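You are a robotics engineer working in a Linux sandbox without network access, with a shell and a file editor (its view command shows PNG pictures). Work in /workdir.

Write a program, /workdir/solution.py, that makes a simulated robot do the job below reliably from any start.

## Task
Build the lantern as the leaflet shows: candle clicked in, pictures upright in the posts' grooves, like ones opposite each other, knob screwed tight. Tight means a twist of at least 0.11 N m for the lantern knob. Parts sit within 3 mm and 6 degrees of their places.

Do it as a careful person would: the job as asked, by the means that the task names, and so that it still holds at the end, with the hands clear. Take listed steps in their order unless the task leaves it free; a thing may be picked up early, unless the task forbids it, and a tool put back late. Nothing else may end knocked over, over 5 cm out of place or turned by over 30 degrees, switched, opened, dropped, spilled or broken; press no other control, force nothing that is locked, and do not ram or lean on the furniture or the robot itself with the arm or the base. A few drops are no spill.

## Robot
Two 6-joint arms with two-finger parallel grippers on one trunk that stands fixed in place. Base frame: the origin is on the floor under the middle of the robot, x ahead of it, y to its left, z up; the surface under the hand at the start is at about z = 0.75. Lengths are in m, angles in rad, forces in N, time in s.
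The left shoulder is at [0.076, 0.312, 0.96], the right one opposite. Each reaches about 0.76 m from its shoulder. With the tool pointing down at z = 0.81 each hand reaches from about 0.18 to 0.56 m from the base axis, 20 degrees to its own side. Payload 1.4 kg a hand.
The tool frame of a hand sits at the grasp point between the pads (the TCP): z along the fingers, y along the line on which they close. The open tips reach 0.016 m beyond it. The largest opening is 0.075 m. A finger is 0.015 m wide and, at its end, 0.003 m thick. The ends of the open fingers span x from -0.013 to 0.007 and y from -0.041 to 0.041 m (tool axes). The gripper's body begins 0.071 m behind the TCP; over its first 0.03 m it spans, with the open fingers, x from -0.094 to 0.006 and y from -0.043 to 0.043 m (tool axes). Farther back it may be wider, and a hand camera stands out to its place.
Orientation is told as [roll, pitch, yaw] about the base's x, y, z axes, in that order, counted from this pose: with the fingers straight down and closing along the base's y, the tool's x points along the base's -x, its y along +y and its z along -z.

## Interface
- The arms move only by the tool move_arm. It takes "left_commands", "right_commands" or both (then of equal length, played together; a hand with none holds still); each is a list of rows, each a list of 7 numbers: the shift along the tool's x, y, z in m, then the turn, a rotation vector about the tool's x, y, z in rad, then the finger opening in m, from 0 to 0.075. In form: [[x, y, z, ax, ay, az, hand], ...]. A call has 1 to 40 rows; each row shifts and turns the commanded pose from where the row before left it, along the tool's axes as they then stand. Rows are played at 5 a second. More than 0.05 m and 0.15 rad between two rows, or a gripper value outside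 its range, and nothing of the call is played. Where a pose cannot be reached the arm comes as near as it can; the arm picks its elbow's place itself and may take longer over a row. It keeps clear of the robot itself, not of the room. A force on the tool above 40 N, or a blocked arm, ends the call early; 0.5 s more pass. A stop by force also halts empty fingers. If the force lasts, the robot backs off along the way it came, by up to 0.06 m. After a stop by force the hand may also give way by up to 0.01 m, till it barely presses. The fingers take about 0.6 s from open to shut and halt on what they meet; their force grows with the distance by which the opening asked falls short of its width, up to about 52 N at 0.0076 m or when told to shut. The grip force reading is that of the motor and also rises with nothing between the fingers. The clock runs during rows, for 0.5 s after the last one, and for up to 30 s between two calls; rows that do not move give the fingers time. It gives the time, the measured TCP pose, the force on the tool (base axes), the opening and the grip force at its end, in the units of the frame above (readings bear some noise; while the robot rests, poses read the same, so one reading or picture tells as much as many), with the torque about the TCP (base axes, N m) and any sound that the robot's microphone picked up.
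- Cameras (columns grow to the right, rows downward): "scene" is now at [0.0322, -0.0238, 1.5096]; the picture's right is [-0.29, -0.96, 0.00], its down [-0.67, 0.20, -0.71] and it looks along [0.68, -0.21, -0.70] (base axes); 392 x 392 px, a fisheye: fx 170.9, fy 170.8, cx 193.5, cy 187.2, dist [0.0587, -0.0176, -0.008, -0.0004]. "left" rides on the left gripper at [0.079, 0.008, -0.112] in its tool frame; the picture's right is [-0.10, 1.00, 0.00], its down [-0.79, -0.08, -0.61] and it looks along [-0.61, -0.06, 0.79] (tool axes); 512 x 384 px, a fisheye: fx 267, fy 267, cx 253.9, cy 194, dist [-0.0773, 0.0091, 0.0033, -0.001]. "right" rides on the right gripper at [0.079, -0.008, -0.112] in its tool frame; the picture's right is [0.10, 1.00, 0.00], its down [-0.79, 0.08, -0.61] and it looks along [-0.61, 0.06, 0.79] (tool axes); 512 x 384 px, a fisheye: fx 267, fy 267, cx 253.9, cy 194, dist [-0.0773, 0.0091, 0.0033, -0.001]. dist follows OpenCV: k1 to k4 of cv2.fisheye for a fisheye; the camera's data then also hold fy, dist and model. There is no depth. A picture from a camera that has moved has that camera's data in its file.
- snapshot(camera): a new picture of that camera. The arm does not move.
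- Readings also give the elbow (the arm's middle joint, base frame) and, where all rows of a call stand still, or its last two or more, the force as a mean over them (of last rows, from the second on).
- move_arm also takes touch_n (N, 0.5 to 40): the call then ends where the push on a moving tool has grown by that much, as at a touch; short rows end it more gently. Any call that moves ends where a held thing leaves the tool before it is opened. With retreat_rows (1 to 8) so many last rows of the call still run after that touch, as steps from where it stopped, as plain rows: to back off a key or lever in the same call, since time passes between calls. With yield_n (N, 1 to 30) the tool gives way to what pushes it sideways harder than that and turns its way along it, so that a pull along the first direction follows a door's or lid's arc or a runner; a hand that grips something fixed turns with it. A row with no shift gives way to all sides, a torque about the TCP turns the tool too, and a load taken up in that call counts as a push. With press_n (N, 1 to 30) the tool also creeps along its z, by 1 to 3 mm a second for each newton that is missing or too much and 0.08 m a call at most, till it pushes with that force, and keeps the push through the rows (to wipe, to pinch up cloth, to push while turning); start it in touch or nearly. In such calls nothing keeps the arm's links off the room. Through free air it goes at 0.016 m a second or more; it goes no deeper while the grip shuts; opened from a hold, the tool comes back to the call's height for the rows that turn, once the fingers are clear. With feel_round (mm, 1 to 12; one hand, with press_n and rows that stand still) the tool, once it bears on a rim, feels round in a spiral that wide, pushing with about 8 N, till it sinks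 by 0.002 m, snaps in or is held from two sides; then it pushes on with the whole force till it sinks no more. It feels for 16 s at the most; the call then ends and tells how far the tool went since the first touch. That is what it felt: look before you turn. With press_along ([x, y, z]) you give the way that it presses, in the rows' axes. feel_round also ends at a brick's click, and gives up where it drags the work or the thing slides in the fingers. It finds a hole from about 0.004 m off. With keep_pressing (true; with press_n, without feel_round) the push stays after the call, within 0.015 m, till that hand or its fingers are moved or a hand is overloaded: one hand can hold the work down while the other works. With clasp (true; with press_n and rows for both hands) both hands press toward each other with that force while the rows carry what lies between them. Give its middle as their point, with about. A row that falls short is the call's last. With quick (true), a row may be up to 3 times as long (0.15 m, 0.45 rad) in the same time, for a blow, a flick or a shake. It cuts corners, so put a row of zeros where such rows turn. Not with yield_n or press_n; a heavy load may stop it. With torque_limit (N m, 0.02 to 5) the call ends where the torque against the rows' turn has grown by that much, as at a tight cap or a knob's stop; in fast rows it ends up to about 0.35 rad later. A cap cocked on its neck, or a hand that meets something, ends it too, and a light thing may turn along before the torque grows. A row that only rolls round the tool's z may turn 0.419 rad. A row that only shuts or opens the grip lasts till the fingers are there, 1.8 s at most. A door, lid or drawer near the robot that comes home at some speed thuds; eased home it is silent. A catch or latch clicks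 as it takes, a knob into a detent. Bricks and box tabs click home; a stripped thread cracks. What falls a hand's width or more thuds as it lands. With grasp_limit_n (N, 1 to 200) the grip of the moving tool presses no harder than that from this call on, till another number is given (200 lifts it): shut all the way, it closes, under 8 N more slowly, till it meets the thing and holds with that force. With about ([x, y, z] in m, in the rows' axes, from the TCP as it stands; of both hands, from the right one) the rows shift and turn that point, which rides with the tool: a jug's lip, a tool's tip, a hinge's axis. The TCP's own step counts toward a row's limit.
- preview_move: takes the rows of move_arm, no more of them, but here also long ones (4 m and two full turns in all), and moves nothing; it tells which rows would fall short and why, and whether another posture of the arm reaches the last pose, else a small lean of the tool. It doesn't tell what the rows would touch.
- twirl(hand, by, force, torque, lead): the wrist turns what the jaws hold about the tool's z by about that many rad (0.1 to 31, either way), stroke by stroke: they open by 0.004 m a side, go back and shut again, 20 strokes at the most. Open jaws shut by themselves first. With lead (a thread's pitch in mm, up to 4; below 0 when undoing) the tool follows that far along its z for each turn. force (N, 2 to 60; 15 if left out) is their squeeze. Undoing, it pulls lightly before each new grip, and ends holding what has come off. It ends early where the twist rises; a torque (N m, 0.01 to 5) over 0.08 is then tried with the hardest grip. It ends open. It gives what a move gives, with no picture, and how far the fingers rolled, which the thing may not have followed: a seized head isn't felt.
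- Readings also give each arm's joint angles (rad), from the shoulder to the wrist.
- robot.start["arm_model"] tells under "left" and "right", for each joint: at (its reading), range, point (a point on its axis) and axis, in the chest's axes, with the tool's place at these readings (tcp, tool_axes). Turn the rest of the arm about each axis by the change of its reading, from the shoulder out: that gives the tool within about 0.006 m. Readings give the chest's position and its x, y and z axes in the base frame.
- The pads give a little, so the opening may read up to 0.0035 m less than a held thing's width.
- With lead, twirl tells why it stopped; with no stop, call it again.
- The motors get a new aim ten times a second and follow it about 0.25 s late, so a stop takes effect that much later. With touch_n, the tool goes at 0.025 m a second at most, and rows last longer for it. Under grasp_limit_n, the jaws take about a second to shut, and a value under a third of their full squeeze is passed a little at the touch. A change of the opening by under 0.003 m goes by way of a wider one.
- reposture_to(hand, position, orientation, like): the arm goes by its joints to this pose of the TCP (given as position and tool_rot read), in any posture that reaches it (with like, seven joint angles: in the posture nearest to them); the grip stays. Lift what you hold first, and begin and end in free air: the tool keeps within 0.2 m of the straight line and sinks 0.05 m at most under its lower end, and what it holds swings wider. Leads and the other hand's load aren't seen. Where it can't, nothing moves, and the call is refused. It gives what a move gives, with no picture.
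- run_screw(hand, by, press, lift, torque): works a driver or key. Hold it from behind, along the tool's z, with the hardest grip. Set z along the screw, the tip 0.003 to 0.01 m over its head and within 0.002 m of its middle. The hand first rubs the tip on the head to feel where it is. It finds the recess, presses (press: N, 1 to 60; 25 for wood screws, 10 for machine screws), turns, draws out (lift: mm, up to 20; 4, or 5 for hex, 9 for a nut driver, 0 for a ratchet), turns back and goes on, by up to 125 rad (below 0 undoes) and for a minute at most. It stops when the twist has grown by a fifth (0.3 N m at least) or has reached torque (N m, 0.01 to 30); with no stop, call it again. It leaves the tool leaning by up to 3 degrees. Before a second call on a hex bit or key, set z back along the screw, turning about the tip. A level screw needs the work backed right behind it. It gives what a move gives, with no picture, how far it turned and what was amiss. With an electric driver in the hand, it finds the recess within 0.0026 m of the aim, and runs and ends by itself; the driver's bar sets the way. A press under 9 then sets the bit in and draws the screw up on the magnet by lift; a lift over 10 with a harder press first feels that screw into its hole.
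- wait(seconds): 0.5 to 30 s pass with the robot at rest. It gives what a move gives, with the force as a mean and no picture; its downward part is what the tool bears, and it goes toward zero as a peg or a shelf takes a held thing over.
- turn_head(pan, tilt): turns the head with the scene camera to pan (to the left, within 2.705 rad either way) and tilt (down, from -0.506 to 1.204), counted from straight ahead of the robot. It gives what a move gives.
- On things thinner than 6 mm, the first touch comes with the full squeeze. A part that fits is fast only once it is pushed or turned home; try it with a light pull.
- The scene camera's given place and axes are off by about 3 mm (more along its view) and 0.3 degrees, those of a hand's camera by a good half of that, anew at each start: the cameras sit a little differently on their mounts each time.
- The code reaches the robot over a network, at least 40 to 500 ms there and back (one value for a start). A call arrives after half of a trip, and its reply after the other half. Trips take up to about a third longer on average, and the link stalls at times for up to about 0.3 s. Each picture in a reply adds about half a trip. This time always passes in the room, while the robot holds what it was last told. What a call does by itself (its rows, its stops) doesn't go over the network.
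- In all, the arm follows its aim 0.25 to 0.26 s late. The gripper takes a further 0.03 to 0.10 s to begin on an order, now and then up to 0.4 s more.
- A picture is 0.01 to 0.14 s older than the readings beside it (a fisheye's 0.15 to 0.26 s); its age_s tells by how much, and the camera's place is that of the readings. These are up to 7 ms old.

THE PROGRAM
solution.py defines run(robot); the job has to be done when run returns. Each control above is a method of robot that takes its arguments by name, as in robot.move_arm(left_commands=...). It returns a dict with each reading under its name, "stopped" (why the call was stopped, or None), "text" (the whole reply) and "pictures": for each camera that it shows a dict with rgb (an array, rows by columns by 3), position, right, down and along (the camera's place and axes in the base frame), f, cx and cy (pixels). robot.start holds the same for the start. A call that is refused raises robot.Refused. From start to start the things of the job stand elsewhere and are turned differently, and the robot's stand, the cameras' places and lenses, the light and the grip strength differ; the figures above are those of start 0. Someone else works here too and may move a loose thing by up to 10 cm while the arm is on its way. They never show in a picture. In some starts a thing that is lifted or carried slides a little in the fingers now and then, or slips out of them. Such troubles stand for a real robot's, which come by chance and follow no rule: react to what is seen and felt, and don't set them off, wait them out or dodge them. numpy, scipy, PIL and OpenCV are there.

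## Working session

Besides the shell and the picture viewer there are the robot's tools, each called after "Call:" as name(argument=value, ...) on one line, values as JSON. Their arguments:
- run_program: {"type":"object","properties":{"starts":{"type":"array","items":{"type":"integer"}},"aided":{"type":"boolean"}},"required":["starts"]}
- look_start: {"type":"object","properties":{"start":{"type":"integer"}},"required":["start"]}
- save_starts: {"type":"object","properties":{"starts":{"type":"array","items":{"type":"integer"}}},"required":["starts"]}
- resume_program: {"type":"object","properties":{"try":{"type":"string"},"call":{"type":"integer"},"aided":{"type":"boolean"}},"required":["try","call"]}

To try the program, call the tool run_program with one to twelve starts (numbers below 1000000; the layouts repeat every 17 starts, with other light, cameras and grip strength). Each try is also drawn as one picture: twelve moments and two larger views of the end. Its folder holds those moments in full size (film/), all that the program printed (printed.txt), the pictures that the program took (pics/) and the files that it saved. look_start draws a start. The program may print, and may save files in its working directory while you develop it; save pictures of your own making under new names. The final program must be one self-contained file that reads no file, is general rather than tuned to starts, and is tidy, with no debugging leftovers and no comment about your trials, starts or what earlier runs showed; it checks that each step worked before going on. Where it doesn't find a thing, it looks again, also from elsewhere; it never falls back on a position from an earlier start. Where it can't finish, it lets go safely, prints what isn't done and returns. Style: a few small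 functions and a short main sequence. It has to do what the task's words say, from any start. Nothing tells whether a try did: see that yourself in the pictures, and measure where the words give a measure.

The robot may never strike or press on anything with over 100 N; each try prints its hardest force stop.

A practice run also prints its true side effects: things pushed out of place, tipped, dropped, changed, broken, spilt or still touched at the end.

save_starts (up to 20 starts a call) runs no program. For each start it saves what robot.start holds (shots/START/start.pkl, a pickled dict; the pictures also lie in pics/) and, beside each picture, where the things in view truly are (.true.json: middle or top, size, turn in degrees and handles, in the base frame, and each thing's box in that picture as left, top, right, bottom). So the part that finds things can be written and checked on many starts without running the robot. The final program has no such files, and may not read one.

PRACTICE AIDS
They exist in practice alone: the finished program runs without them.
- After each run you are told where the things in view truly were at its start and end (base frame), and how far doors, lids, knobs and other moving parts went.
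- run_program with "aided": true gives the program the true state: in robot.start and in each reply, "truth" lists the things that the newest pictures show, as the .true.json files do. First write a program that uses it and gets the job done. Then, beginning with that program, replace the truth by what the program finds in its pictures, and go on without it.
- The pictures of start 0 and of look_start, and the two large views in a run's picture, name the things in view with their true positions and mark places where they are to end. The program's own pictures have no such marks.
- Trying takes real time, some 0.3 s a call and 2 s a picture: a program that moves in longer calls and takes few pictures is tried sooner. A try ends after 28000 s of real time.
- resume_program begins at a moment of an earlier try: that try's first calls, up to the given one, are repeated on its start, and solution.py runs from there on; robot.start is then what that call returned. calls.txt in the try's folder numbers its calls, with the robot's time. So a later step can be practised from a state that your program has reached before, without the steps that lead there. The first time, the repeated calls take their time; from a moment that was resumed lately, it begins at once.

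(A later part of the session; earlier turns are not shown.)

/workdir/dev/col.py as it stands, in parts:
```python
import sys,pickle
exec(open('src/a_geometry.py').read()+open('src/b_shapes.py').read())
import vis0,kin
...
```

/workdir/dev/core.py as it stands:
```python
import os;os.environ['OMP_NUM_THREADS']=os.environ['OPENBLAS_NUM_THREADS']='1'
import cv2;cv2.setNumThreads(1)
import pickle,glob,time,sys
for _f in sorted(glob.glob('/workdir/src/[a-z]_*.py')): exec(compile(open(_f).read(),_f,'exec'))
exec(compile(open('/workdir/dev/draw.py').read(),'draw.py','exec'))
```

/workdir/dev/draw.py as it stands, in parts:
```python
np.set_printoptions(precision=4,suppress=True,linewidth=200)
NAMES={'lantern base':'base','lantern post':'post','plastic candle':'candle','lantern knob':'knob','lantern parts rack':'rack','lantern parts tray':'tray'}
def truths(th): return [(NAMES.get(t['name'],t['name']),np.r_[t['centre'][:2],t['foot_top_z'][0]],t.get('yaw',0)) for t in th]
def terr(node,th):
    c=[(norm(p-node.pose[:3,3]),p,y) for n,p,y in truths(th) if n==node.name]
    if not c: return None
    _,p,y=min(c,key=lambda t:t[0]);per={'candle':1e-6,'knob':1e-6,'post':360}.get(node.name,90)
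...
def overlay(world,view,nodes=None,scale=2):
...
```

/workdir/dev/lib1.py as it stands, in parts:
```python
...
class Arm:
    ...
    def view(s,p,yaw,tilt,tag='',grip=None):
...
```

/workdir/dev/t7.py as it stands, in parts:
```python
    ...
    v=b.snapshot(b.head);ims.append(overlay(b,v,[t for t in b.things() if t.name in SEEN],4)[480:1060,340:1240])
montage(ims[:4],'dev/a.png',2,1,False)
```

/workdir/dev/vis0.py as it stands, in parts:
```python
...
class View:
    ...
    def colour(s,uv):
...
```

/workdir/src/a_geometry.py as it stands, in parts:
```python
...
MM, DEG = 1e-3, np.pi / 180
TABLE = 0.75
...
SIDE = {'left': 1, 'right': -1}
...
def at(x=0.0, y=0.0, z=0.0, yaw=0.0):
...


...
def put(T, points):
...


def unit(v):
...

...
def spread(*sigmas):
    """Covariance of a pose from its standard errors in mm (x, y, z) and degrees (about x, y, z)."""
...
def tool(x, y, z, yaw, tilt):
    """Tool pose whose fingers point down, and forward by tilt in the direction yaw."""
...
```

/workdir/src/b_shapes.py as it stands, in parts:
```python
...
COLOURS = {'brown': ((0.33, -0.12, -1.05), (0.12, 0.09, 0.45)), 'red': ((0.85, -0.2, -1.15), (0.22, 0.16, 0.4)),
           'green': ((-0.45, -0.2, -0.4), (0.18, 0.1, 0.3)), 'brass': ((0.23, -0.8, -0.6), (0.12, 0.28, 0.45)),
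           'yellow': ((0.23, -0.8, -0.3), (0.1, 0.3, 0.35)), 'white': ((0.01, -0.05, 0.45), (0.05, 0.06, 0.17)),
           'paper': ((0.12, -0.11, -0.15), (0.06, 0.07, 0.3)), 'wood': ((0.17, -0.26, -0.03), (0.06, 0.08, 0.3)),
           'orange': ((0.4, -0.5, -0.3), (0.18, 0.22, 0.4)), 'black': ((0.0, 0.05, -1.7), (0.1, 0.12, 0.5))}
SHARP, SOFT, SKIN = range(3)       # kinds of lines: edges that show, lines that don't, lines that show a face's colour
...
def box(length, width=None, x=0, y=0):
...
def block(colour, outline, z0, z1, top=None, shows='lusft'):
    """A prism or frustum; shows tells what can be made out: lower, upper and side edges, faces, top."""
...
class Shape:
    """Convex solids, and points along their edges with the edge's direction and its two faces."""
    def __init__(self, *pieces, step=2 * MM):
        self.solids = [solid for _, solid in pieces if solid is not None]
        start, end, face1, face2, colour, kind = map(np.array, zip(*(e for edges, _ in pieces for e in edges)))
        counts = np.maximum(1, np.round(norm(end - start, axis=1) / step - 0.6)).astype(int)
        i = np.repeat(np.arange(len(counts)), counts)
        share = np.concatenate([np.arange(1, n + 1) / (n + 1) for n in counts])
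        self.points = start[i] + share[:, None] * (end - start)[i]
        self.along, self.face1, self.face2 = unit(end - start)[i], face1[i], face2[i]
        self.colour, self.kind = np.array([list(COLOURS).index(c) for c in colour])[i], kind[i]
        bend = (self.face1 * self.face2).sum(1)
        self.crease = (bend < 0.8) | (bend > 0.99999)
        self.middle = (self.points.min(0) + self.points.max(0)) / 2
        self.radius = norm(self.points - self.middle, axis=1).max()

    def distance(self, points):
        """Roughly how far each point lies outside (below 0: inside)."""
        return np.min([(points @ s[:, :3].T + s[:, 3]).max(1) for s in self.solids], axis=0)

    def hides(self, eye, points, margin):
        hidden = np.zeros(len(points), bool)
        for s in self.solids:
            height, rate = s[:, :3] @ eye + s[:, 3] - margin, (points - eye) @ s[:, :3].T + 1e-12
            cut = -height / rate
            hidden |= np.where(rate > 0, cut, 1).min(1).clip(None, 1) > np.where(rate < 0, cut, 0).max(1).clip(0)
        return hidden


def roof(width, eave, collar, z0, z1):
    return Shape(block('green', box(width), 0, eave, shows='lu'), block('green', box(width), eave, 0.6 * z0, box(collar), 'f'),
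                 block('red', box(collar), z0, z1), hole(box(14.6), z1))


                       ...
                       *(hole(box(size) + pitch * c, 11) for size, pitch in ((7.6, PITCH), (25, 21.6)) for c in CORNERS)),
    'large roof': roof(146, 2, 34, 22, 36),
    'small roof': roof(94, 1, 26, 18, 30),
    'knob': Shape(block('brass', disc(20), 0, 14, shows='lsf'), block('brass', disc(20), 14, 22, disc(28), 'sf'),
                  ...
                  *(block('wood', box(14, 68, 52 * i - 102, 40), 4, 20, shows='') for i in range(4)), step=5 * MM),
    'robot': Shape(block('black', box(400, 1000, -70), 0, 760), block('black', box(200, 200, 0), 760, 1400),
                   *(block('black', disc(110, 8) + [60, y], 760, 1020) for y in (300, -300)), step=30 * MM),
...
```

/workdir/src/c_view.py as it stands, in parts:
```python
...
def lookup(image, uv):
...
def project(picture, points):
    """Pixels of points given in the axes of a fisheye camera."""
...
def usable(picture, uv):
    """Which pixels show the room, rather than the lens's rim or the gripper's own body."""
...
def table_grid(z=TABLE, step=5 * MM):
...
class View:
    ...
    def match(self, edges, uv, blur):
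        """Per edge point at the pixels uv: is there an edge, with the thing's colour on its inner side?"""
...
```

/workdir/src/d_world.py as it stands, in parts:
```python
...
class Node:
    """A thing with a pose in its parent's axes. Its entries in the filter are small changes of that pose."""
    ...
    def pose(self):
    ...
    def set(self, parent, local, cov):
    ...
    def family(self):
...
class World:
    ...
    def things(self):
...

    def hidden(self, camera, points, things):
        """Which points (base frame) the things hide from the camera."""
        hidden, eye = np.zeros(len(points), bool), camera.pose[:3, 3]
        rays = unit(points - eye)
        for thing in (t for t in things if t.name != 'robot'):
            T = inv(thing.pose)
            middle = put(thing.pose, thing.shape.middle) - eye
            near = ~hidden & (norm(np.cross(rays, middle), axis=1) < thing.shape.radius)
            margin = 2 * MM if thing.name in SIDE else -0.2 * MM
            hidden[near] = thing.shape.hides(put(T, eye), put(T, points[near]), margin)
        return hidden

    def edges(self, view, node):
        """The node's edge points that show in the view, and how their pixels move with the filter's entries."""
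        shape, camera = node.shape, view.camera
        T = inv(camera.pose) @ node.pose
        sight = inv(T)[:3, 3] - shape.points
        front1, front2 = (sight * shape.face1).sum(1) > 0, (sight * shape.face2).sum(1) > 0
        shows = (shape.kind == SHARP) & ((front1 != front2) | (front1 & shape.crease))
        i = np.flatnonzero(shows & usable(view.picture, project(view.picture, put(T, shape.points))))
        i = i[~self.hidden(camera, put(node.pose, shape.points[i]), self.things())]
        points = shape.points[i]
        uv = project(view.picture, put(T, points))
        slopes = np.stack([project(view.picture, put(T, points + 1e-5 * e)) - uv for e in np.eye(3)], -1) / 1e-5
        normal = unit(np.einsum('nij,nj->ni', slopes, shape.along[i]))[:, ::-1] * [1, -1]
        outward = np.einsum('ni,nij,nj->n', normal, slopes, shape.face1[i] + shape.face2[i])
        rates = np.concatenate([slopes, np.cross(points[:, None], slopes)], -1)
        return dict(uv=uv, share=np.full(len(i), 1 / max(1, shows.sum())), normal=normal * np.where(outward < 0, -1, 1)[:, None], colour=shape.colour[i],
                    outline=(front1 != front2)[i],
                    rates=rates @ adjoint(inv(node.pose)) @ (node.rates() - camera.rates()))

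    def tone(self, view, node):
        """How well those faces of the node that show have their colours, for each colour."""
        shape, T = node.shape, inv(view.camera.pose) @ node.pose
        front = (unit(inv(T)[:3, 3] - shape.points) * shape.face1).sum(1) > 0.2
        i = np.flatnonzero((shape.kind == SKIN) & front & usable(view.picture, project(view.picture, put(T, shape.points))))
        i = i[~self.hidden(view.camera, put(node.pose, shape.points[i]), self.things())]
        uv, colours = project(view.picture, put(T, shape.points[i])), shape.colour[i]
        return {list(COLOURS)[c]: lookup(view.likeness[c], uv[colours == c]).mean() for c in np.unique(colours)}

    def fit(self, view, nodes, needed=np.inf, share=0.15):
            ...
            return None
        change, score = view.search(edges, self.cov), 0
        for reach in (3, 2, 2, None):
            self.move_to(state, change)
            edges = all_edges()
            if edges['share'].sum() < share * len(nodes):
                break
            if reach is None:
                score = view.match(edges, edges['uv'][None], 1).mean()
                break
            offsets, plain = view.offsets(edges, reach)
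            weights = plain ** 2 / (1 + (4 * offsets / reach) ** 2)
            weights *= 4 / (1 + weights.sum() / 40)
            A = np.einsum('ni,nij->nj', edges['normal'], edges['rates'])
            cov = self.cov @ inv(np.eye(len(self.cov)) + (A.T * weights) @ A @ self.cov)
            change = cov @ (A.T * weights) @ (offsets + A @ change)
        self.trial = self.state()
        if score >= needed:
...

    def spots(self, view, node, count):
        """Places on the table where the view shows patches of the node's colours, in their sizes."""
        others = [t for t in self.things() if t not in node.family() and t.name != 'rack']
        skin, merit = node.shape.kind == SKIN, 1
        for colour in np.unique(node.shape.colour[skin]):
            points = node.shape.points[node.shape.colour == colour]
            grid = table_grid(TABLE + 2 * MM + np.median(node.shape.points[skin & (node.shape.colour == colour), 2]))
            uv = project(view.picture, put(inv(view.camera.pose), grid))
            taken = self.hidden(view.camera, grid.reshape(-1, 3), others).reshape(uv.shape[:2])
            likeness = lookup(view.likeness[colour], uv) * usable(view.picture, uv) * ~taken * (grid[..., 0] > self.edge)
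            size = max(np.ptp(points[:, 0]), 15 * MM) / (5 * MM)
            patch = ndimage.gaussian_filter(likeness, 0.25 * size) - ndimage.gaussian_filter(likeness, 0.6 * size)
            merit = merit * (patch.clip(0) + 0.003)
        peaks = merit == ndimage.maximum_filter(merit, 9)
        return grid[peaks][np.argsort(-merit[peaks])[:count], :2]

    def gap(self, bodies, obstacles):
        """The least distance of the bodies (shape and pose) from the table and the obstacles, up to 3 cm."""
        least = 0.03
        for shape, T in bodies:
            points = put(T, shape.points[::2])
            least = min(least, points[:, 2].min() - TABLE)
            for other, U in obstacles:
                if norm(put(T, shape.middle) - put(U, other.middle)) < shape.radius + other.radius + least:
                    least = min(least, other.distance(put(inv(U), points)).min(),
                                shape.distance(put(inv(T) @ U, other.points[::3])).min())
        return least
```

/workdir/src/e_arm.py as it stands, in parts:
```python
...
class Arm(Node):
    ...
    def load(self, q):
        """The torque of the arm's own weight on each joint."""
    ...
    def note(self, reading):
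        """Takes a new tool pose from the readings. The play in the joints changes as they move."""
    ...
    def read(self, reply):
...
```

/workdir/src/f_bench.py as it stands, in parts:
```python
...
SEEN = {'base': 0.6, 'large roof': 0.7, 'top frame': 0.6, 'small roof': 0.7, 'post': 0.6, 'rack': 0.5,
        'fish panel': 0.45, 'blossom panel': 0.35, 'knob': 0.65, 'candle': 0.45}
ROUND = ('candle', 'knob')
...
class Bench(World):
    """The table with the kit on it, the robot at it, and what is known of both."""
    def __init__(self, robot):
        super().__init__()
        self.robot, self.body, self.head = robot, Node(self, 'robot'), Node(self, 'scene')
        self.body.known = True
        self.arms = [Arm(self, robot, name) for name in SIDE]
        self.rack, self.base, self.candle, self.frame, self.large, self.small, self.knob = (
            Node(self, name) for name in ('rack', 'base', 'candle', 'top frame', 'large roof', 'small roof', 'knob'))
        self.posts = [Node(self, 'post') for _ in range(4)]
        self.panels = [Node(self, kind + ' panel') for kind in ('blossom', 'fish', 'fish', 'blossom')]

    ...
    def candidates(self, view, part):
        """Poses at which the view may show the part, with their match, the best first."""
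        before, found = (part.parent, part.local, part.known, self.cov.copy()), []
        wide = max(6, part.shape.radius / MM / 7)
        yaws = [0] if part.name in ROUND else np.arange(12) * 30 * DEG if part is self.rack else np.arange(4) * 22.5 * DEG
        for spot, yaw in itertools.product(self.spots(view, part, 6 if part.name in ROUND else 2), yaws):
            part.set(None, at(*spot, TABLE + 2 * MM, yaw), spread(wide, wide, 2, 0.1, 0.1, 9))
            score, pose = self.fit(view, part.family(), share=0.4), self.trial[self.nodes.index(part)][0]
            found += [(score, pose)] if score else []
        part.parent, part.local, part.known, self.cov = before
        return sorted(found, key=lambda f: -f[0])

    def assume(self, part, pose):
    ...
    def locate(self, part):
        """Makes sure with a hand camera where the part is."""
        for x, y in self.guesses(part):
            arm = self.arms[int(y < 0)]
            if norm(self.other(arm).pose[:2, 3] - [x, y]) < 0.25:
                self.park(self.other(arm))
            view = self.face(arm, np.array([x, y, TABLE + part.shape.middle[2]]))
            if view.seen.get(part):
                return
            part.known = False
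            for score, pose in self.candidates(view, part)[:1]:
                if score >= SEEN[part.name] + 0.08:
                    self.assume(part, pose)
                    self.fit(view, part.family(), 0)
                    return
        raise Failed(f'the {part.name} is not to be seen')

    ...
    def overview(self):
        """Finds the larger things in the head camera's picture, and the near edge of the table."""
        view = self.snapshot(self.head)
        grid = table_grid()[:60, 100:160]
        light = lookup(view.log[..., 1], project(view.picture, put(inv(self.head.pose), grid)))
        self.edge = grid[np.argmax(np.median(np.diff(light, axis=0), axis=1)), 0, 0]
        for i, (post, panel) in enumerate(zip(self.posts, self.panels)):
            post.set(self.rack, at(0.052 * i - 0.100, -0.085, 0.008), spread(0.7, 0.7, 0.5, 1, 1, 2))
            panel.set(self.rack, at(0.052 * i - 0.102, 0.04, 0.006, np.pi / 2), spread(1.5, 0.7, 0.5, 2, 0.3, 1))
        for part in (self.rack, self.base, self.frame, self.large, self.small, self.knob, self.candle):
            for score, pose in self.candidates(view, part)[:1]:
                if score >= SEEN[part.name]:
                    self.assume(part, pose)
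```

```bash
cd /workdir; python3 - <<'E'
s=open('src/d_world.py').read()
a=s.index("    def hidden(");b=s.index("    def edges(")
s=s[:a]+'''    def hidden(self, camera, points, things):
        """Which points (base frame) the things hide from the camera."""
        hidden, eye = np.zeros(len(points), bool), camera.pose[:3, 3]
        rays, ranges = unit(points - eye), norm(points - eye, axis=1)
        for thing in (t for t in things if t.name != 'robot'):
            T, radius = thing.pose, thing.shape.radius
            middle = put(T, thing.shape.middle) - eye
            depth = rays @ middle
            near = ~hidden & (middle @ middle - depth ** 2 < radius ** 2) & (depth - radius < ranges)
            if near.any():
                margin, T = 2 * MM if thing.name in SIDE else -0.2 * MM, inv(T)
                hidden[near] = thing.shape.hides(put(T, eye), put(T, points[near]), margin)
        return hidden

'''+s[b:]
open('src/d_world.py','w').write(s)
s=open('src/b_shapes.py').read()
a=s.index("    def distance(");b=s.index("def roof(")
s=s[:a]+'''    def distance(self, points):
        """Roughly how far each point lies outside (below 0: inside)."""
        return np.maximum.reduceat(self.planes[:, :3] @ points.T + self.planes[:, 3:], self.firsts).min(0)

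    def hides(self, eye, points, margin):
        """Which lines of sight pass through one of the solids, grown by the margin."""
        rate = self.planes[:, :3] @ (points - eye).T + 1e-12
        cut = (margin - self.planes @ np.r_[eye, 1])[:, None] / rate
        leaves = np.minimum.reduceat(np.where(rate > 0, cut, 1), self.firsts)
        enters = np.maximum.reduceat(np.where(rate < 0, cut, 0), self.firsts)
        return (np.minimum(leaves, 1) > np.maximum(enters, 0)).any(0)


'''+s[b:]
s=s.replace("""        self.solids = [solid for _, solid in pieces if solid is not None]
""","""        solids = [solid for _, solid in pieces if solid is not None]
        self.planes, self.firsts = np.concatenate(solids), np.cumsum([0] + [len(s) for s in solids[:-1]])
""")
open('src/b_shapes.py','w').write(s)
s=open('src/e_arm.py').read()
open('src/e_arm.py','w').write(s)
E
cat > dev/t8.py <<'E'
from core import *
class Fake:
    def snapshot(s,camera): return s.e['snap']
for s in map(int,sys.argv[1:]):
    L=[e for e in pickle.load(open(f'runs/007_start{s}/log.pkl','rb')) if e['kind']=='snap'];rb=Fake();rb.start=pickle.load(open(f'shots/{s}/start.pkl','rb'))
    th=sum([e['snap']['truth'] for e in L],[]);b=Bench(rb);TT={n:(q,y) for n,q,y in truths(th)}
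    for a in b.arms: a.read(L[0]['rep'])
    rb.e=L[0];t=time.time();b.overview();print(s,round(time.time()-t,1))
    parts=(b.base,b.frame,b.large,b.small,b.knob,b.candle)
    for p in parts: p.known=False
    v=b.snapshot(b.head)
    for p in parts:
        d=norm(b.spots(v,p,6)-TT[p.name][0][:2],axis=1)/MM;o=[];got=[]
        for sc,T in b.candidates(v,p):
            if any(norm(T[:2,3]-g)<0.01 for g in got): continue
            got.append(T[:2,3]);p.local=T;p.known=True
            o.append(f"{sc:.2f}{'*' if norm(T[:2,3]-TT[p.name][0][:2])<0.022 else ''} "+','.join(f'{v:.2f}' for v in b.tone(v,p).values()));p.known=False
        print('  ',p.name[:5],'spot',d.argmin(),d.min().round(),' | '.join(o[:3]))
        b.assume(p,at(*TT[p.name][0],TT[p.name][1]*DEG))
E
python3 dev/t8.py 0 2 4 5 > /tmp/o1 & python3 dev/t8.py 7 9 10 15 >/tmp/o2; wait; cat /tmp/o1 /tmp/o2
```

```text
0 5.5
   base spot 0 16.0 0.99* 0.69 | 0.47 0.18
   top f spot 0 40.0 0.58 0.36 | 0.38 0.06 | 0.30 0.04
   large spot 0 134.0 0.69 0.00,0.26 | 0.67 0.14 | 0.66 0.00,0.30
   small spot 0 7.0 1.07* 0.45,0.73 | 0.69 0.14,0.05
   knob spot 1 9.0 0.79* 0.31 | 0.65 0.49 | 0.64 0.48
   candl spot 2 316.0 0.69 0.81,0.05 | 0.62 0.36,0.05 | 0.60 0.24,0.13
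2 5.5
   base spot 0 5.0 0.92* 0.48 | 0.82 0.43
   top f spot 0 13.0 0.94* 0.58 | 0.45 0.05 | 0.44 0.03
   large spot 2 52.0 0.61 0.00,0.58 | 0.59 0.08,0.32 | 0.54 0.12,0.03
   small spot 2 118.0 0.73 0.00,0.32 | 0.69 0.00,0.34
   knob spot 0 4.0 0.89* 0.45 | 0.78 0.25 | 0.76 0.19
   candl spot 3 1.0 0.59 0.05,0.25 | 0.52* 0.92,0.07 | 0.47 0.74
4 5.6
   base spot 0 28.0 0.98* 0.68 | 0.62* 0.68 | 0.54 0.09
   top f spot 1 52.0 0.53 0.13 | 0.48 0.03 | 0.44 0.06
   large spot 0 156.0 0.73 0.00,0.05 | 0.62 0.01,0.15 | 0.58 0.00,0.21
   small spot 0 6.0 1.12* 0.45,0.70 | 0.56 0.01,0.13 | 0.54 0.03,0.11
   knob spot 0 4.0 0.94* 0.49 | 0.79 0.26 | 0.72 0.39
   candl spot 5 19.0 1.03* 0.64 | 0.65 0.16,0.20 | 0.62 0.30,0.04
5 5.4
   base spot 0 10.0 0.94* 0.68 | 0.81 0.44
   top f spot 0 19.0 0.92* 0.59 | 0.65* 0.57 | 0.36 0.10
   large spot 2 20.0 0.69 0.01,0.24 | 0.65 0.00,0.28 | 0.58 0.15,0.25
   small spot 0 8.0 1.02* 0.42,0.68 | 0.81 0.00,0.53
   knob spot 0 13.0 0.78 0.22 | 0.77 0.27 | 0.74* 0.27
   candl spot 2 1.0 0.83* 0.62,0.32 | 0.71 0.68,0.04 | 0.71 0.80,0.05
7 5.7
   base spot 0 13.0 0.87* 0.53 | 0.84 0.38
   top f spot 0 29.0 0.89* 0.53 | 0.46 0.06 | 0.42 0.03
   large spot 1 22.0 1.06* 0.26,0.88 | 0.56 0.02,0.29 | 0.51 0.03,0.29
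   small spot 0 6.0 1.03* 0.45,0.67 | 0.69 0.00,0.94
   knob spot 1 13.0 0.76 0.22 | 0.75 0.26 | 0.62* 0.15
   candl spot 1 23.0 0.88* 0.63,0.06 | 0.61 0.31,0.04 | 0.59 0.32,0.15
9 5.2
   base spot 0 12.0 0.97* 0.66 | 0.74 0.47
   top f spot 0 30.0 0.86* 0.60 | 0.50 0.08 | 0.46 0.03
   large spot 0 6.0 1.19* 0.54,0.77 | 0.63 0.01,0.24 | 0.58 0.10,0.33
   small spot 0 11.0 1.08* 0.46,0.71 | 0.72 0.00,0.39 | 0.71 0.00,0.40
   knob spot 0 12.0 0.96* 0.46 | 0.77 0.28 | 0.72 0.47
   candl spot 0 9.0 0.72 0.43,0.07 | 0.58 0.87,0.04 | 0.46 0.42,0.18
10 5.7
   base spot 0 26.0 0.95* 0.73
   top f spot 0 38.0 0.60 0.35 | 0.47 0.06 | 0.46 0.04
   large spot 0 148.0 0.64 0.00,0.20 | 0.57 0.04,0.27 | 0.56 0.04,0.23
   small spot 0 2.0 1.01* 0.45,0.65 | 0.50 0.19,0.04 | 0.48 0.14,0.05
   knob spot 0 0.0 0.86* 0.36 | 0.74 0.26 | 0.64 0.37
   candl spot 1 375.0 0.82 0.64,0.04 | 0.61 0.33,0.04 | 0.60 0.74,0.04
15 5.2
   base spot 0 13.0 0.97* 0.67 | 0.81 0.40
   top f spot 0 23.0 0.86* 0.56 | 0.64 0.56 | 0.46 0.06
   large spot 1 19.0 0.59 0.01,0.30 | 0.52 0.00,0.25 | 0.48 0.02,0.28
   small spot 0 15.0 1.00* 0.42,0.69 | 0.81 0.00,0.56
   knob spot 0 10.0 0.83* 0.44 | 0.76 0.25 | 0.69 0.42
   candl spot 0 433.0 0.75 0.79,0.05 | 0.64 0.57,0.05 | 0.59 0.27,0.05
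```

```bash
cd /workdir; cat > dev/t9.py <<'E'
from core import *
class Fake:
    def snapshot(s,camera): return s.e['snap']
rows=[]
for s in map(int,sys.argv[1:]):
    L=[e for e in pickle.load(open(f'runs/007_start{s}/log.pkl','rb')) if e['kind']=='snap'];rb=Fake();rb.start=pickle.load(open(f'shots/{s}/start.pkl','rb'))
    th=sum([e['snap']['truth'] for e in L],[]);b=Bench(rb);TT={n:(q,y) for n,q,y in truths(th)}
    rb.e=L[0];v=b.snapshot(b.head);g=table_grid(0.77);uv=project(v.picture,put(inv(v.camera.pose),g))
    ims=[np.clip(lookup(v.image,uv)[...,::-1]*140,0,255)]+[np.dstack([lookup(v.likeness[list(COLOURS).index(c)],uv)*255]*3) for c in('brown','red','green','white')]
    rows.append(np.hstack([cv2.resize(i[::-1,::-1].astype(np.uint8),None,fx=1.4,fy=1.4) for i in ims]))
    for n,d in(('large roof',(0.012,0.0,0.036)),('small roof',(0.01,0,0.03)),('candle',(0,0.008,0.033))):
        r,gr,bl=lookup(v.log,project(v.picture,put(inv(v.camera.pose),TT[n][0]+d))[None,None])[0,0];print(n,np.round([r-gr,bl-gr,gr],2),end=' ')
    print()
cv2.imwrite('dev/a.png',np.vstack(rows))
E
python3 dev/t9.py 0 2 4 10 15
```

```text
large roof [ 1.02 -0.22 -1.12] small roof [ 0.79 -0.23 -1.08] candle [ 0.   -0.02  0.43] 
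large roof [ 0.84 -0.16 -1.  ] small roof [ 0.69 -0.21 -1.12] candle [ 0.01 -0.03  0.48] 
large roof [ 0.81 -0.13 -0.96] small roof [ 0.68 -0.15 -1.03] candle [ 0.02 -0.03  0.43] 
large roof [ 0.81 -0.17 -0.94] small roof [ 0.71 -0.3  -1.09] candle [ 0.   -0.03  0.37] 
large roof [ 1.3  -0.25 -1.47] small roof [ 1.   -0.28 -1.41] candle [ 0.08 -0.09  0.1 ] 
```

View /workdir/dev/a.png

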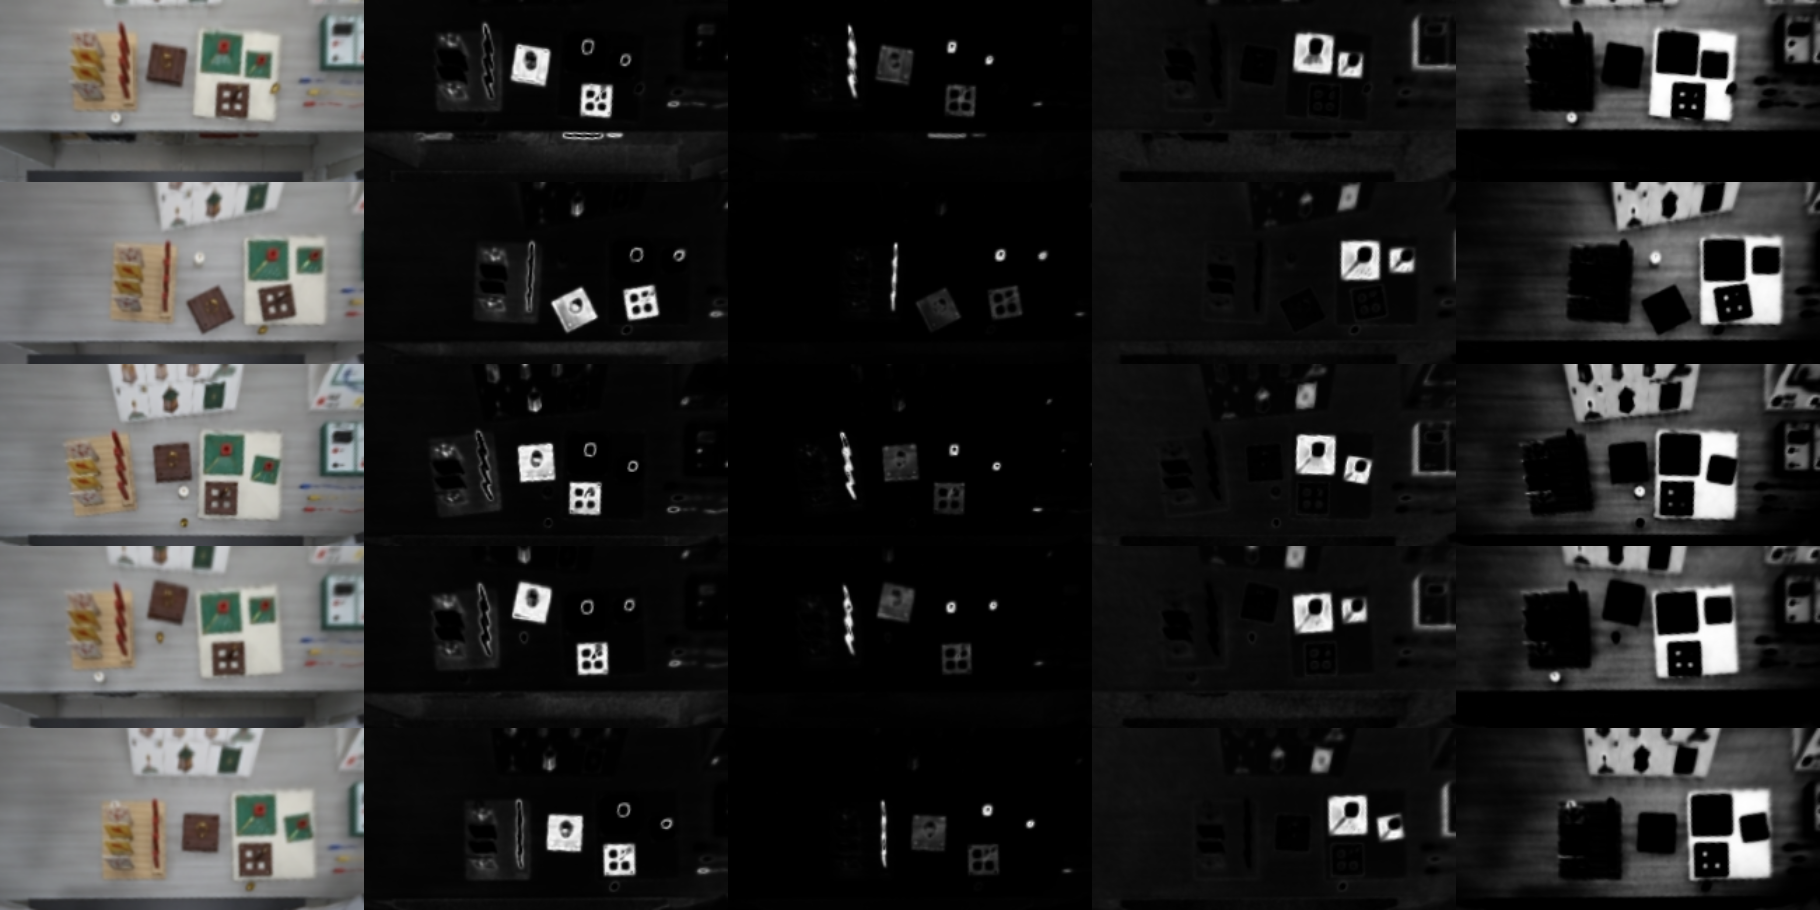

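```bash
cd /workdir; python3 - <<'E'
s=open('src/d_world.py').read()
a=s.index("            size = max(np.ptp");b=s.index("        peaks = merit")
s=s[:a]+'''            radius = max(np.ptp(points[:, 0]) / 2, 8 * MM) / (5 * MM)
            span = np.arange(-int(1.5 * radius + 4), int(1.5 * radius + 4) + 1)
            out = np.hypot(span[:, None], span)
            inside, around = (cv2.filter2D(likeness.astype(np.float32), -1, k / k.sum())
                              for k in (out < radius, np.abs(out - 1.5 * radius - 2) < 1.5))
            merit = merit * (inside + 0.05) * (1 - around) ** 2
'''+s[b:]
s=s.replace("""                score = view.match(edges, edges['uv'][None], 1).mean()
""","""                score = view.match(edges, edges['uv'][None], 1).mean() * np.mean([self.tone(view, n) for n in nodes])
""")
s=s.replace('''        """How well those faces of the node that show have their colours, for each colour."""''','''        """From 0 to 1: do those faces of the node that show have their colours?"""''')
s=s.replace("""        return {list(COLOURS)[c]: lookup(view.likeness[c], uv[colours == c]).mean() for c in np.unique(colours)}
""","""        self.tones = [lookup(view.likeness[c], uv[colours == c]).mean() for c in np.unique(colours)]
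        return np.sqrt(min([0.2, *self.tones]) / 0.2)
""")
open('src/d_world.py','w').write(s)
s=open('dev/t8.py').read()
s=s.replace("for v in b.tone(v,p).values()","for v in (b.tone(v,p),b.tones)[1]")
open('dev/t8.py','w').write(s)
E
python3 dev/t8.py 0 2 4 5 > /tmp/o1 & python3 dev/t8.py 7 9 10 15 >/tmp/o2; wait; cat /tmp/o1 /tmp/o2 | sort -s -k1,1
```

```text
   base spot 0 9.0 0.99* 0.69
   base spot 0 5.0 0.91* 0.50 | 0.83 0.42
   base spot 0 22.0 0.99* 0.71 | 0.26 0.11 | 0.22 0.09
   base spot 0 6.0 0.94* 0.64 | 0.80 0.43
   base spot 0 8.0 0.89 0.44 | 0.88* 0.51
   base spot 0 9.0 0.97* 0.67 | 0.74 0.47
   base spot 0 10.0 0.95* 0.71
   base spot 0 12.0 0.96* 0.70 | 0.81 0.40
   candl spot 1 8.0 0.45 0.23,0.16 | 0.45* 0.84,0.08 | 0.35 0.53,0.15
   candl spot 5 166.0 0.44 0.10,0.44 | 0.37 0.58,0.05 | 0.30 0.66,0.06
   candl spot 4 87.0 0.60 0.17,0.21 | 0.54 0.23,0.13 | 0.50 0.19,0.18
   candl spot 5 182.0 0.50 0.19,0.22 | 0.45 0.11,0.54 | 0.35 0.81,0.05
   candl spot 0 19.0 0.48 0.13,0.52 | 0.47 0.33,0.14 | 0.45* 0.75,0.06
   candl spot 0 9.0 0.53 0.22,0.19 | 0.52 0.46,0.17 | 0.52* 0.87,0.11
   candl spot 0 1.0 0.42* 0.78,0.08 | 0.41 0.16,0.18 | 0.36 0.67,0.04
   candl spot 4 21.0 0.49 0.16,0.17 | 0.38 0.42,0.10 | 0.36 0.82,0.05
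   knob spot 0 5.0 0.79* 0.31 | 0.71 0.45 | 0.59 0.35
   knob spot 0 4.0 0.89* 0.45 | 0.78 0.25 | 0.76 0.20
   knob spot 0 4.0 0.94* 0.49 | 0.79 0.26 | 0.77 0.48
   knob spot 1 8.0 0.77 0.22 | 0.77 0.27 | 0.74* 0.27
   knob spot 3 6.0 0.78 0.21 | 0.75 0.26 | 0.68 0.38
   knob spot 0 12.0 0.96* 0.45 | 0.77 0.28 | 0.72 0.47
   knob spot 0 0.0 0.86* 0.36 | 0.75 0.26 | 0.67 0.24
   knob spot 0 10.0 0.84* 0.44 | 0.77 0.25 | 0.69 0.24
   large spot 0 133.0 0.58 0.16 | 0.58 0.22,0.25 | 0.21 0.15,0.04
   large spot 1 17.0 1.13* 0.83 | 0.69* 0.74 | 0.33 0.08,0.21
   large spot 0 156.0 0.26 0.05,0.34 | 0.23 0.07,0.05 | 0.21 0.10,0.06
   large spot 2 64.0 0.25 0.05,0.27 | 0.24 0.10,0.07 | 0.19 0.09,0.06
   large spot 1 25.0 1.06* 0.26,0.88 | 0.30 0.09,0.32 | 0.18 0.02,0.29
   large spot 0 16.0 1.19* 0.54,0.77 | 0.36 0.08,0.33 | 0.07 0.00,0.28
   large spot 0 148.0 0.21 0.15,0.05 | 0.19 0.16,0.05 | 0.14 0.01,0.22
   large spot 1 16.0 0.16 0.02,0.28 | 0.13 0.01,0.29 | 0.04 0.00,0.22
   small spot 0 7.0 1.07* 0.46,0.73 | 0.17 0.10,0.05
   small spot 4 120.0 0.18 0.09,0.06 | 0.07 0.01,0.04 | 0.07 0.00,0.31
   small spot 0 6.0 1.12* 0.45,0.70 | 0.20 0.17,0.06
   small spot 0 9.0 1.02* 0.42,0.67 | 0.21 0.13,0.07 | 0.18 0.09,0.06
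   small spot 0 12.0 1.03* 0.45,0.67 | 0.18 0.10,0.05 | 0.04 0.00,0.05
   small spot 0 17.0 1.08* 0.46,0.70 | 0.86 0.20,0.87 | 0.79 0.19,0.92
   small spot 0 6.0 1.01* 0.45,0.65 | 0.22 0.18,0.04 | 0.21 0.17,0.04
   small spot 0 16.0 1.00* 0.42,0.69 | 0.20 0.08,0.06
   top f spot 0 35.0 0.26 0.08 | 0.25 0.08 | 0.25 0.09
   top f spot 0 1.0 0.94* 0.58 | 0.21 0.08 | 0.20 0.08
   top f spot 0 52.0 0.47 0.16 | 0.27 0.07 | 0.20 0.03
   top f spot 0 5.0 0.92* 0.60 | 0.65* 0.54 | 0.25 0.07
   top f spot 0 13.0 0.89* 0.53 | 0.76* 0.59 | 0.25 0.09
   top f spot 0 10.0 0.86* 0.59 | 0.26 0.07 | 0.24 0.07
   top f spot 0 33.0 0.26 0.07 | 0.23 0.06 | 0.20 0.04
   top f spot 0 10.0 0.86* 0.56 | 0.64 0.56 | 0.20 0.07
0 5.5
10 7.8
15 8.2
2 5.6
4 7.0
5 7.8
7 5.8
9 5.7
```

```bash
cd /workdir; cat > /tmp/d.py <<'E'
import sys;sys.path.insert(0,'/workdir/dev')
from core import *
class Fake:
    def snapshot(s,camera): return s.e['snap']
s=0
L=[e for e in pickle.load(open(f'runs/007_start{s}/log.pkl','rb')) if e['kind']=='snap'];rb=Fake();rb.start=pickle.load(open(f'shots/{s}/start.pkl','rb'))
b=Bench(rb)
for a in b.arms: a.read(L[0]['rep']);print(a.pose[:3,3],L[0]['snap'].get(a.name+'_position'))
print(L[0].keys(),L[0]['snap'].keys())
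E
python3 /tmp/d.py; grep -n "park\|log" runs/007_start0/solution.py | head -20
```

```text
[0.1564 0.5924 0.9962] None
[ 0.3148 -0.1065  0.9675] None
dict_keys(['kind', 'h', 'rep', 'snap', 'tag', 'p', 'R']) dict_keys(['stopped', 'text', 'taken', 'truth', 'pictures'])
79:def save(): pickle.dump(LOG, open('log.pkl','wb'))
```

```bash
cd /workdir; python3 - <<'E'
s=open('src/d_world.py').read()
s=s.replace("""        self.tones = [lookup(view.likeness[c], uv[colours == c]).mean() for c in np.unique(colours)]
""","""        self.tones = [lookup(view.likeness[c], uv[colours == c]).mean() for c in np.unique(colours)
                      if np.ptp(uv[colours == c], axis=0).max() > 2.5]
""")
s=s.replace("""        skin, merit = node.shape.kind == SKIN, 1
""","""        skin, merit = (node.shape.kind == SKIN) & (norm(node.shape.points[:, :2], axis=1) > 6 * MM), 1
""")
open('src/d_world.py','w').write(s)
s=open('dev/t8.py').read()
s=s.replace("for a in b.arms: a.read(L[0]['rep'])","for a in b.arms: a.note(tool(0.16,0.59*a.side,1.0,a.side,0))")
s=s.replace("""o.append(f"{sc:.2f}{'*' if norm(T[:2,3]-TT[p.name][0][:2])<0.022 else ''} \"""","""o.append(f"{sc:.2f}{'*' if norm(T[:2,3]-TT[p.name][0][:2])<0.022 else ((T[:2,3]-b.rack.pose[:2,3])*100).round() if p.name in ROUND else ''} \"""")
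s=s.replace("o[:3]","o[:3 if p.name in ROUND else 2]")
open('dev/t8.py','w').write(s)
E
python3 dev/t8.py 0 2 4 5 > /tmp/o1 & python3 dev/t8.py 7 9 10 15 >/tmp/o2; wait; cat /tmp/o1 /tmp/o2 | sort -s -k1,1 | grep -v base
```

```text
   candl spot 0 8.0 0.69* 0.84 | 0.63[ -4. -44.] 0.85 | 0.62[  1. -60.] 0.72
   candl spot 1 255.0 0.75[ -2. -44.] 0.56 | 0.73[  6. -52.] 0.73 | 0.70[ 10. -53.] 0.68
   candl spot 0 6.0 0.81* 0.80 | 0.77[  1. -53.] 0.70 | 0.67[ -3. -37.] 0.72
   candl spot 5 313.0 0.75[ -3. -41.] 0.66 | 0.70[  5. -52.] 0.69 | 0.70[ -3. -36.] 0.83
   candl spot 0 8.0 0.82* 0.78 | 0.58[-10. -36.] 0.38 | 0.58[ 31. -78.] 0.57
   candl spot 0 9.0 0.81[  5. -52.] 0.69 | 0.71* 0.87 | 0.67[ 12. -53.] 0.97
   candl spot 0 1.0 0.77[  4. -51.] 0.68 | 0.66* 0.78 | 0.62[-16. -38.] 0.77
   candl spot 3 24.0 0.72[ -1. -37.] 0.83 | 0.72[ -0. -42.] 0.65 | 0.67[  4. -52.] 0.75
   knob spot 0 5.0 0.79* 0.32 | 0.71[  4. -22.] 0.46 | 0.62[-0.  1.] 0.48
   knob spot 0 4.0 0.89* 0.45 | 0.78[ 26. -26.] 0.25 | 0.76[ -3. -51.] 0.19
   knob spot 0 4.0 0.94* 0.49 | 0.79[ 24. -26.] 0.26 | 0.65[ -9. -76.] 0.25
   knob spot 1 8.0 0.77[ -5. -48.] 0.22 | 0.77[ 27. -19.] 0.27 | 0.75* 0.27
   knob spot 3 6.0 0.78[ -4. -47.] 0.21 | 0.75[ 27. -20.] 0.26 | 0.66* 0.22
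   knob spot 0 12.0 0.96* 0.45 | 0.78[ 24. -20.] 0.28 | 0.72[  9. -23.] 0.48
   knob spot 0 0.0 0.86* 0.36 | 0.74[ 25. -22.] 0.26 | 0.66[ 14. -25.] 0.24
   knob spot 0 10.0 0.83* 0.44 | 0.77[ 27. -20.] 0.25 | 0.75[ -3. -48.] 0.24
   large spot 0 9.0 1.11* 0.55,0.76 | 0.20 0.02,0.40
   large spot 0 6.0 1.13* 0.52,0.80 | 0.49 0.15,0.30
   large spot 0 7.0 1.16* 0.53,0.85 | 0.08 0.00,0.22
   large spot 0 8.0 1.14* 0.55,0.83 | 0.24 0.03,0.22
   large spot 0 5.0 1.08* 0.50,0.84 | 0.43 0.19,0.32
   large spot 0 16.0 1.19* 0.54,0.77 | 0.38 0.08,0.33
   large spot 0 6.0 1.09* 0.47,0.80 | 0.09 0.00,0.19
   large spot 0 14.0 1.10* 0.51,0.82 | 0.31 0.07,0.28
   small spot 0 7.0 1.07* 0.46,0.73
   small spot 0 6.0 1.01* 0.37,0.79
   small spot 0 6.0 1.12* 0.45,0.70 | 0.21 0.17,0.06
   small spot 0 9.0 1.03* 0.42,0.70 | 0.21 0.12,0.06
   small spot 0 12.0 1.03* 0.45,0.67
   small spot 0 17.0 1.08* 0.46,0.71 | 0.86 0.21,0.89
   small spot 0 7.0 1.01* 0.45,0.65 | 0.06 0.00,0.36
   small spot 0 16.0 1.02* 0.42,0.73
   top f spot 0 8.0 0.94* 0.72 | 0.26 0.09
   top f spot 0 1.0 0.94* 0.58 | 0.22 0.08
   top f spot 0 8.0 0.91* 0.65 | 0.66 0.51
   top f spot 0 5.0 0.92* 0.60 | 0.26 0.08
   top f spot 0 8.0 0.90* 0.56 | 0.26 0.09
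   top f spot 0 10.0 0.86* 0.59 | 0.30 0.07
   top f spot 0 4.0 0.88* 0.65 | 0.67* 0.47
   top f spot 0 10.0 0.89* 0.56 | 0.67 0.51
0 7.2
10 6.2
15 6.7
2 6.0
4 6.3
5 6.7
7 8.5
9 5.9
```

```bash
cd /workdir; python3 - <<'E'
s=open('src/d_world.py').read()
s=s.replace("def hidden(self, camera, points, things):","def hidden(self, camera, points, things, margin=-0.2 * MM):")
s=s.replace("""                margin, T = 2 * MM if thing.name in SIDE else -0.2 * MM, inv(T)
                hidden[near] = thing.shape.hides(put(T, eye), put(T, points[near]), margin)
""","""                T = inv(T)
                hidden[near] = thing.shape.hides(put(T, eye), put(T, points[near]), margin + 2 * MM * (thing.name in SIDE))
""")
s=s.replace("T, radius = thing.pose, thing.shape.radius\n","T, radius = thing.pose, thing.shape.radius + margin\n")
a=s.index("    def spots(");b=s.index("    def gap(")
s=s[:a]+'''    def spots(self, view, node, count):
        """Places on the table where the view shows patches of the node's colours, in their sizes."""
        others = [t for t in self.things() if t not in node.family() and t.name != 'rack']
        skin, merit = (node.shape.kind == SKIN) & (norm(node.shape.points[:, :2], axis=1) > 6 * MM), 1
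        for colour in np.unique(node.shape.colour[skin]):
            points = node.shape.points[node.shape.colour == colour]
            grid = table_grid(TABLE + 2 * MM + np.median(node.shape.points[skin & (node.shape.colour == colour), 2]))
            uv = project(view.picture, put(inv(view.camera.pose), grid))
            taken = self.hidden(view.camera, grid.reshape(-1, 3), others, 5 * MM).reshape(uv.shape[:2])
            likeness = lookup(view.likeness[colour], uv) * (usable(view.picture, uv) & ~taken & (grid[..., 0] > self.edge))
            radius = np.ptp(points[:, 0]) / 2 / (5 * MM)
            span = np.arange(-int(1.5 * radius + 4), int(1.5 * radius + 4) + 1)
            out = np.hypot(span[:, None], span)
            patch, ring = out < radius, np.abs(out - 1.5 * radius - 2) < 1.5
            around = cv2.dilate(likeness, np.uint8(ring)) if radius < 4 else cv2.filter2D(likeness, -1, ring / ring.sum())
            merit = merit * (cv2.filter2D(likeness, -1, patch / patch.sum()) + 0.01) * (1 - around)
        peaks = merit == ndimage.maximum_filter(merit, 9)
        return grid[peaks][np.argsort(-merit[peaks])[:count], :2]

'''+s[b:]
open('src/d_world.py','w').write(s)
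s=open('src/b_shapes.py').read()
s=s.replace("    'robot': Shape(","    'leaflet': Shape(block('white', box(120, 410, 260, -275), 0, 250, box(10, 410, 300, -275)), step=20 * MM),\n    'robot': Shape(")
open('src/b_shapes.py','w').write(s)
s=open('src/f_bench.py').read()
s=s.replace("""                    self.assume(part, pose)
""","""                    self.assume(part, pose)
            if part is self.rack:
                Node(self, 'leaflet').set(None, at(*part.pose[:2, 3], TABLE), spread(0, 0, 0, 0, 0, 0))
""",1) if False else s
a=s.index("        for part in (self.rack, self.base, self.frame")
s=s[:a]+'''        for part in (self.rack, self.base, self.frame, self.large, self.small, self.knob, self.candle):
            for score, pose in self.candidates(view, part)[:1]:
                if score >= SEEN[part.name]:
                    self.assume(part, pose)
            self.leaflet.local, self.leaflet.known = at(*self.rack.pose[:2, 3], TABLE), self.rack.known
'''
s=s.replace("self.body, self.head = robot, Node(self, 'robot'), Node(self, 'scene')","self.body, self.head, self.leaflet = robot, Node(self, 'robot'), Node(self, 'scene'), Node(self, 'leaflet')")
s=s.replace("6 if part.name in ROUND else 2","3 if part.name in ROUND else 2")
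open('src/f_bench.py','w').write(s)
E
python3 dev/t8.py 0 2 4 5 > /tmp/o1 & python3 dev/t8.py 7 9 10 15 >/tmp/o2; wait; cat /tmp/o1 /tmp/o2 | sort -s -k1,1 | awk '/candl|knob/{print;next}{printf "%s %s %s; ",$1,$4,$5}'
```

```text
base 9.0 1.01*; base 5.0 0.93*; base 3.0 1.05*; base 6.0 0.94*; base 8.0 0.88*; base 9.0 0.96*; base 4.0 0.98*; base 12.0 0.97*;    candl spot 0 8.0 0.70* 0.84 | 0.45[24. -2.] 0.72 | 0.44[ 23. -74.] 0.45
   candl spot 0 5.0 0.56[ 31. -80.] 0.57 | 0.53* 0.92 | 0.52[20. -8.] 0.73
   candl spot 0 1.0 0.81* 0.46 | 0.47[20. -9.] 0.61 | 0.21[ 11. -30.] 0.36
   candl spot 3 109.0 0.14[  6. -27.] 0.47 | 0.11[ 14. -30.] 0.48 | 0.08[ 14. -25.] 0.48
   candl spot 0 7.0 0.81* 0.79 | 0.47[ 27. -87.] 0.54 | 0.27[ 14. -24.] 0.39
   candl spot 0 9.0 0.72[-17.   4.] 0.43 | 0.66[  6. -81.] 0.44 | 0.48[ 20. -38.] 0.40
   candl spot 0 1.0 0.66* 0.78 | 0.53[ 30. -79.] 0.55 | 0.44[ 20. -39.] 0.34
   candl spot 0 29.0 0.60[  7. -80.] 0.30 | 0.57[ 32. -79.] 0.52 | 0.48* 0.56
   knob spot 0 5.0 0.79* 0.32 | 0.48[ -8. -74.] 0.18
   knob spot 0 4.0 0.89* 0.45 | 0.57[ -8. -75.] 0.18
   knob spot 0 4.0 0.94* 0.49 | 0.65[ -9. -76.] 0.25 | 0.59[-10. -10.] 0.23
   knob spot 1 6.0 0.75* 0.27 | 0.61[ -7. -75.] 0.23 | 0.40[-11.   6.] 0.24
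   knob spot 0 11.0 0.66* 0.22 | 0.65[-5.  1.] 0.37 | 0.54[ -8. -74.] 0.19
   knob spot 0 12.0 0.96* 0.46 | 0.61[ -8. -75.] 0.24 | 0.50[-12.  -9.] 0.28
   knob spot 0 0.0 0.86* 0.36 | 0.59[-1.  1.] 0.45 | 0.53[ -9. -76.] 0.20
   knob spot 0 10.0 0.83* 0.44 | 0.75[ -3. -48.] 0.24 | 0.50[ -7. -75.] 0.18
large 9.0 1.11*; large 6.0 1.13*; large 7.0 1.16*; large 8.0 1.14*; large 5.0 1.08*; large 16.0 1.19*; large 6.0 1.09*; large 14.0 1.10*; small 5.0 1.07*; small 6.0 1.01*; small 6.0 1.12*; small 9.0 1.03*; small 12.0 1.03*; small 17.0 1.08*; small 6.0 1.01*; small 16.0 1.02*; top 0 8.0; top 0 1.0; top 0 8.0; top 0 5.0; top 0 8.0; top 0 10.0; top 0 4.0; top 0 10.0; 0  ; 10  ; 15  ; 2  ; 4  ; 5  ; 7  ; 9  ; 
```

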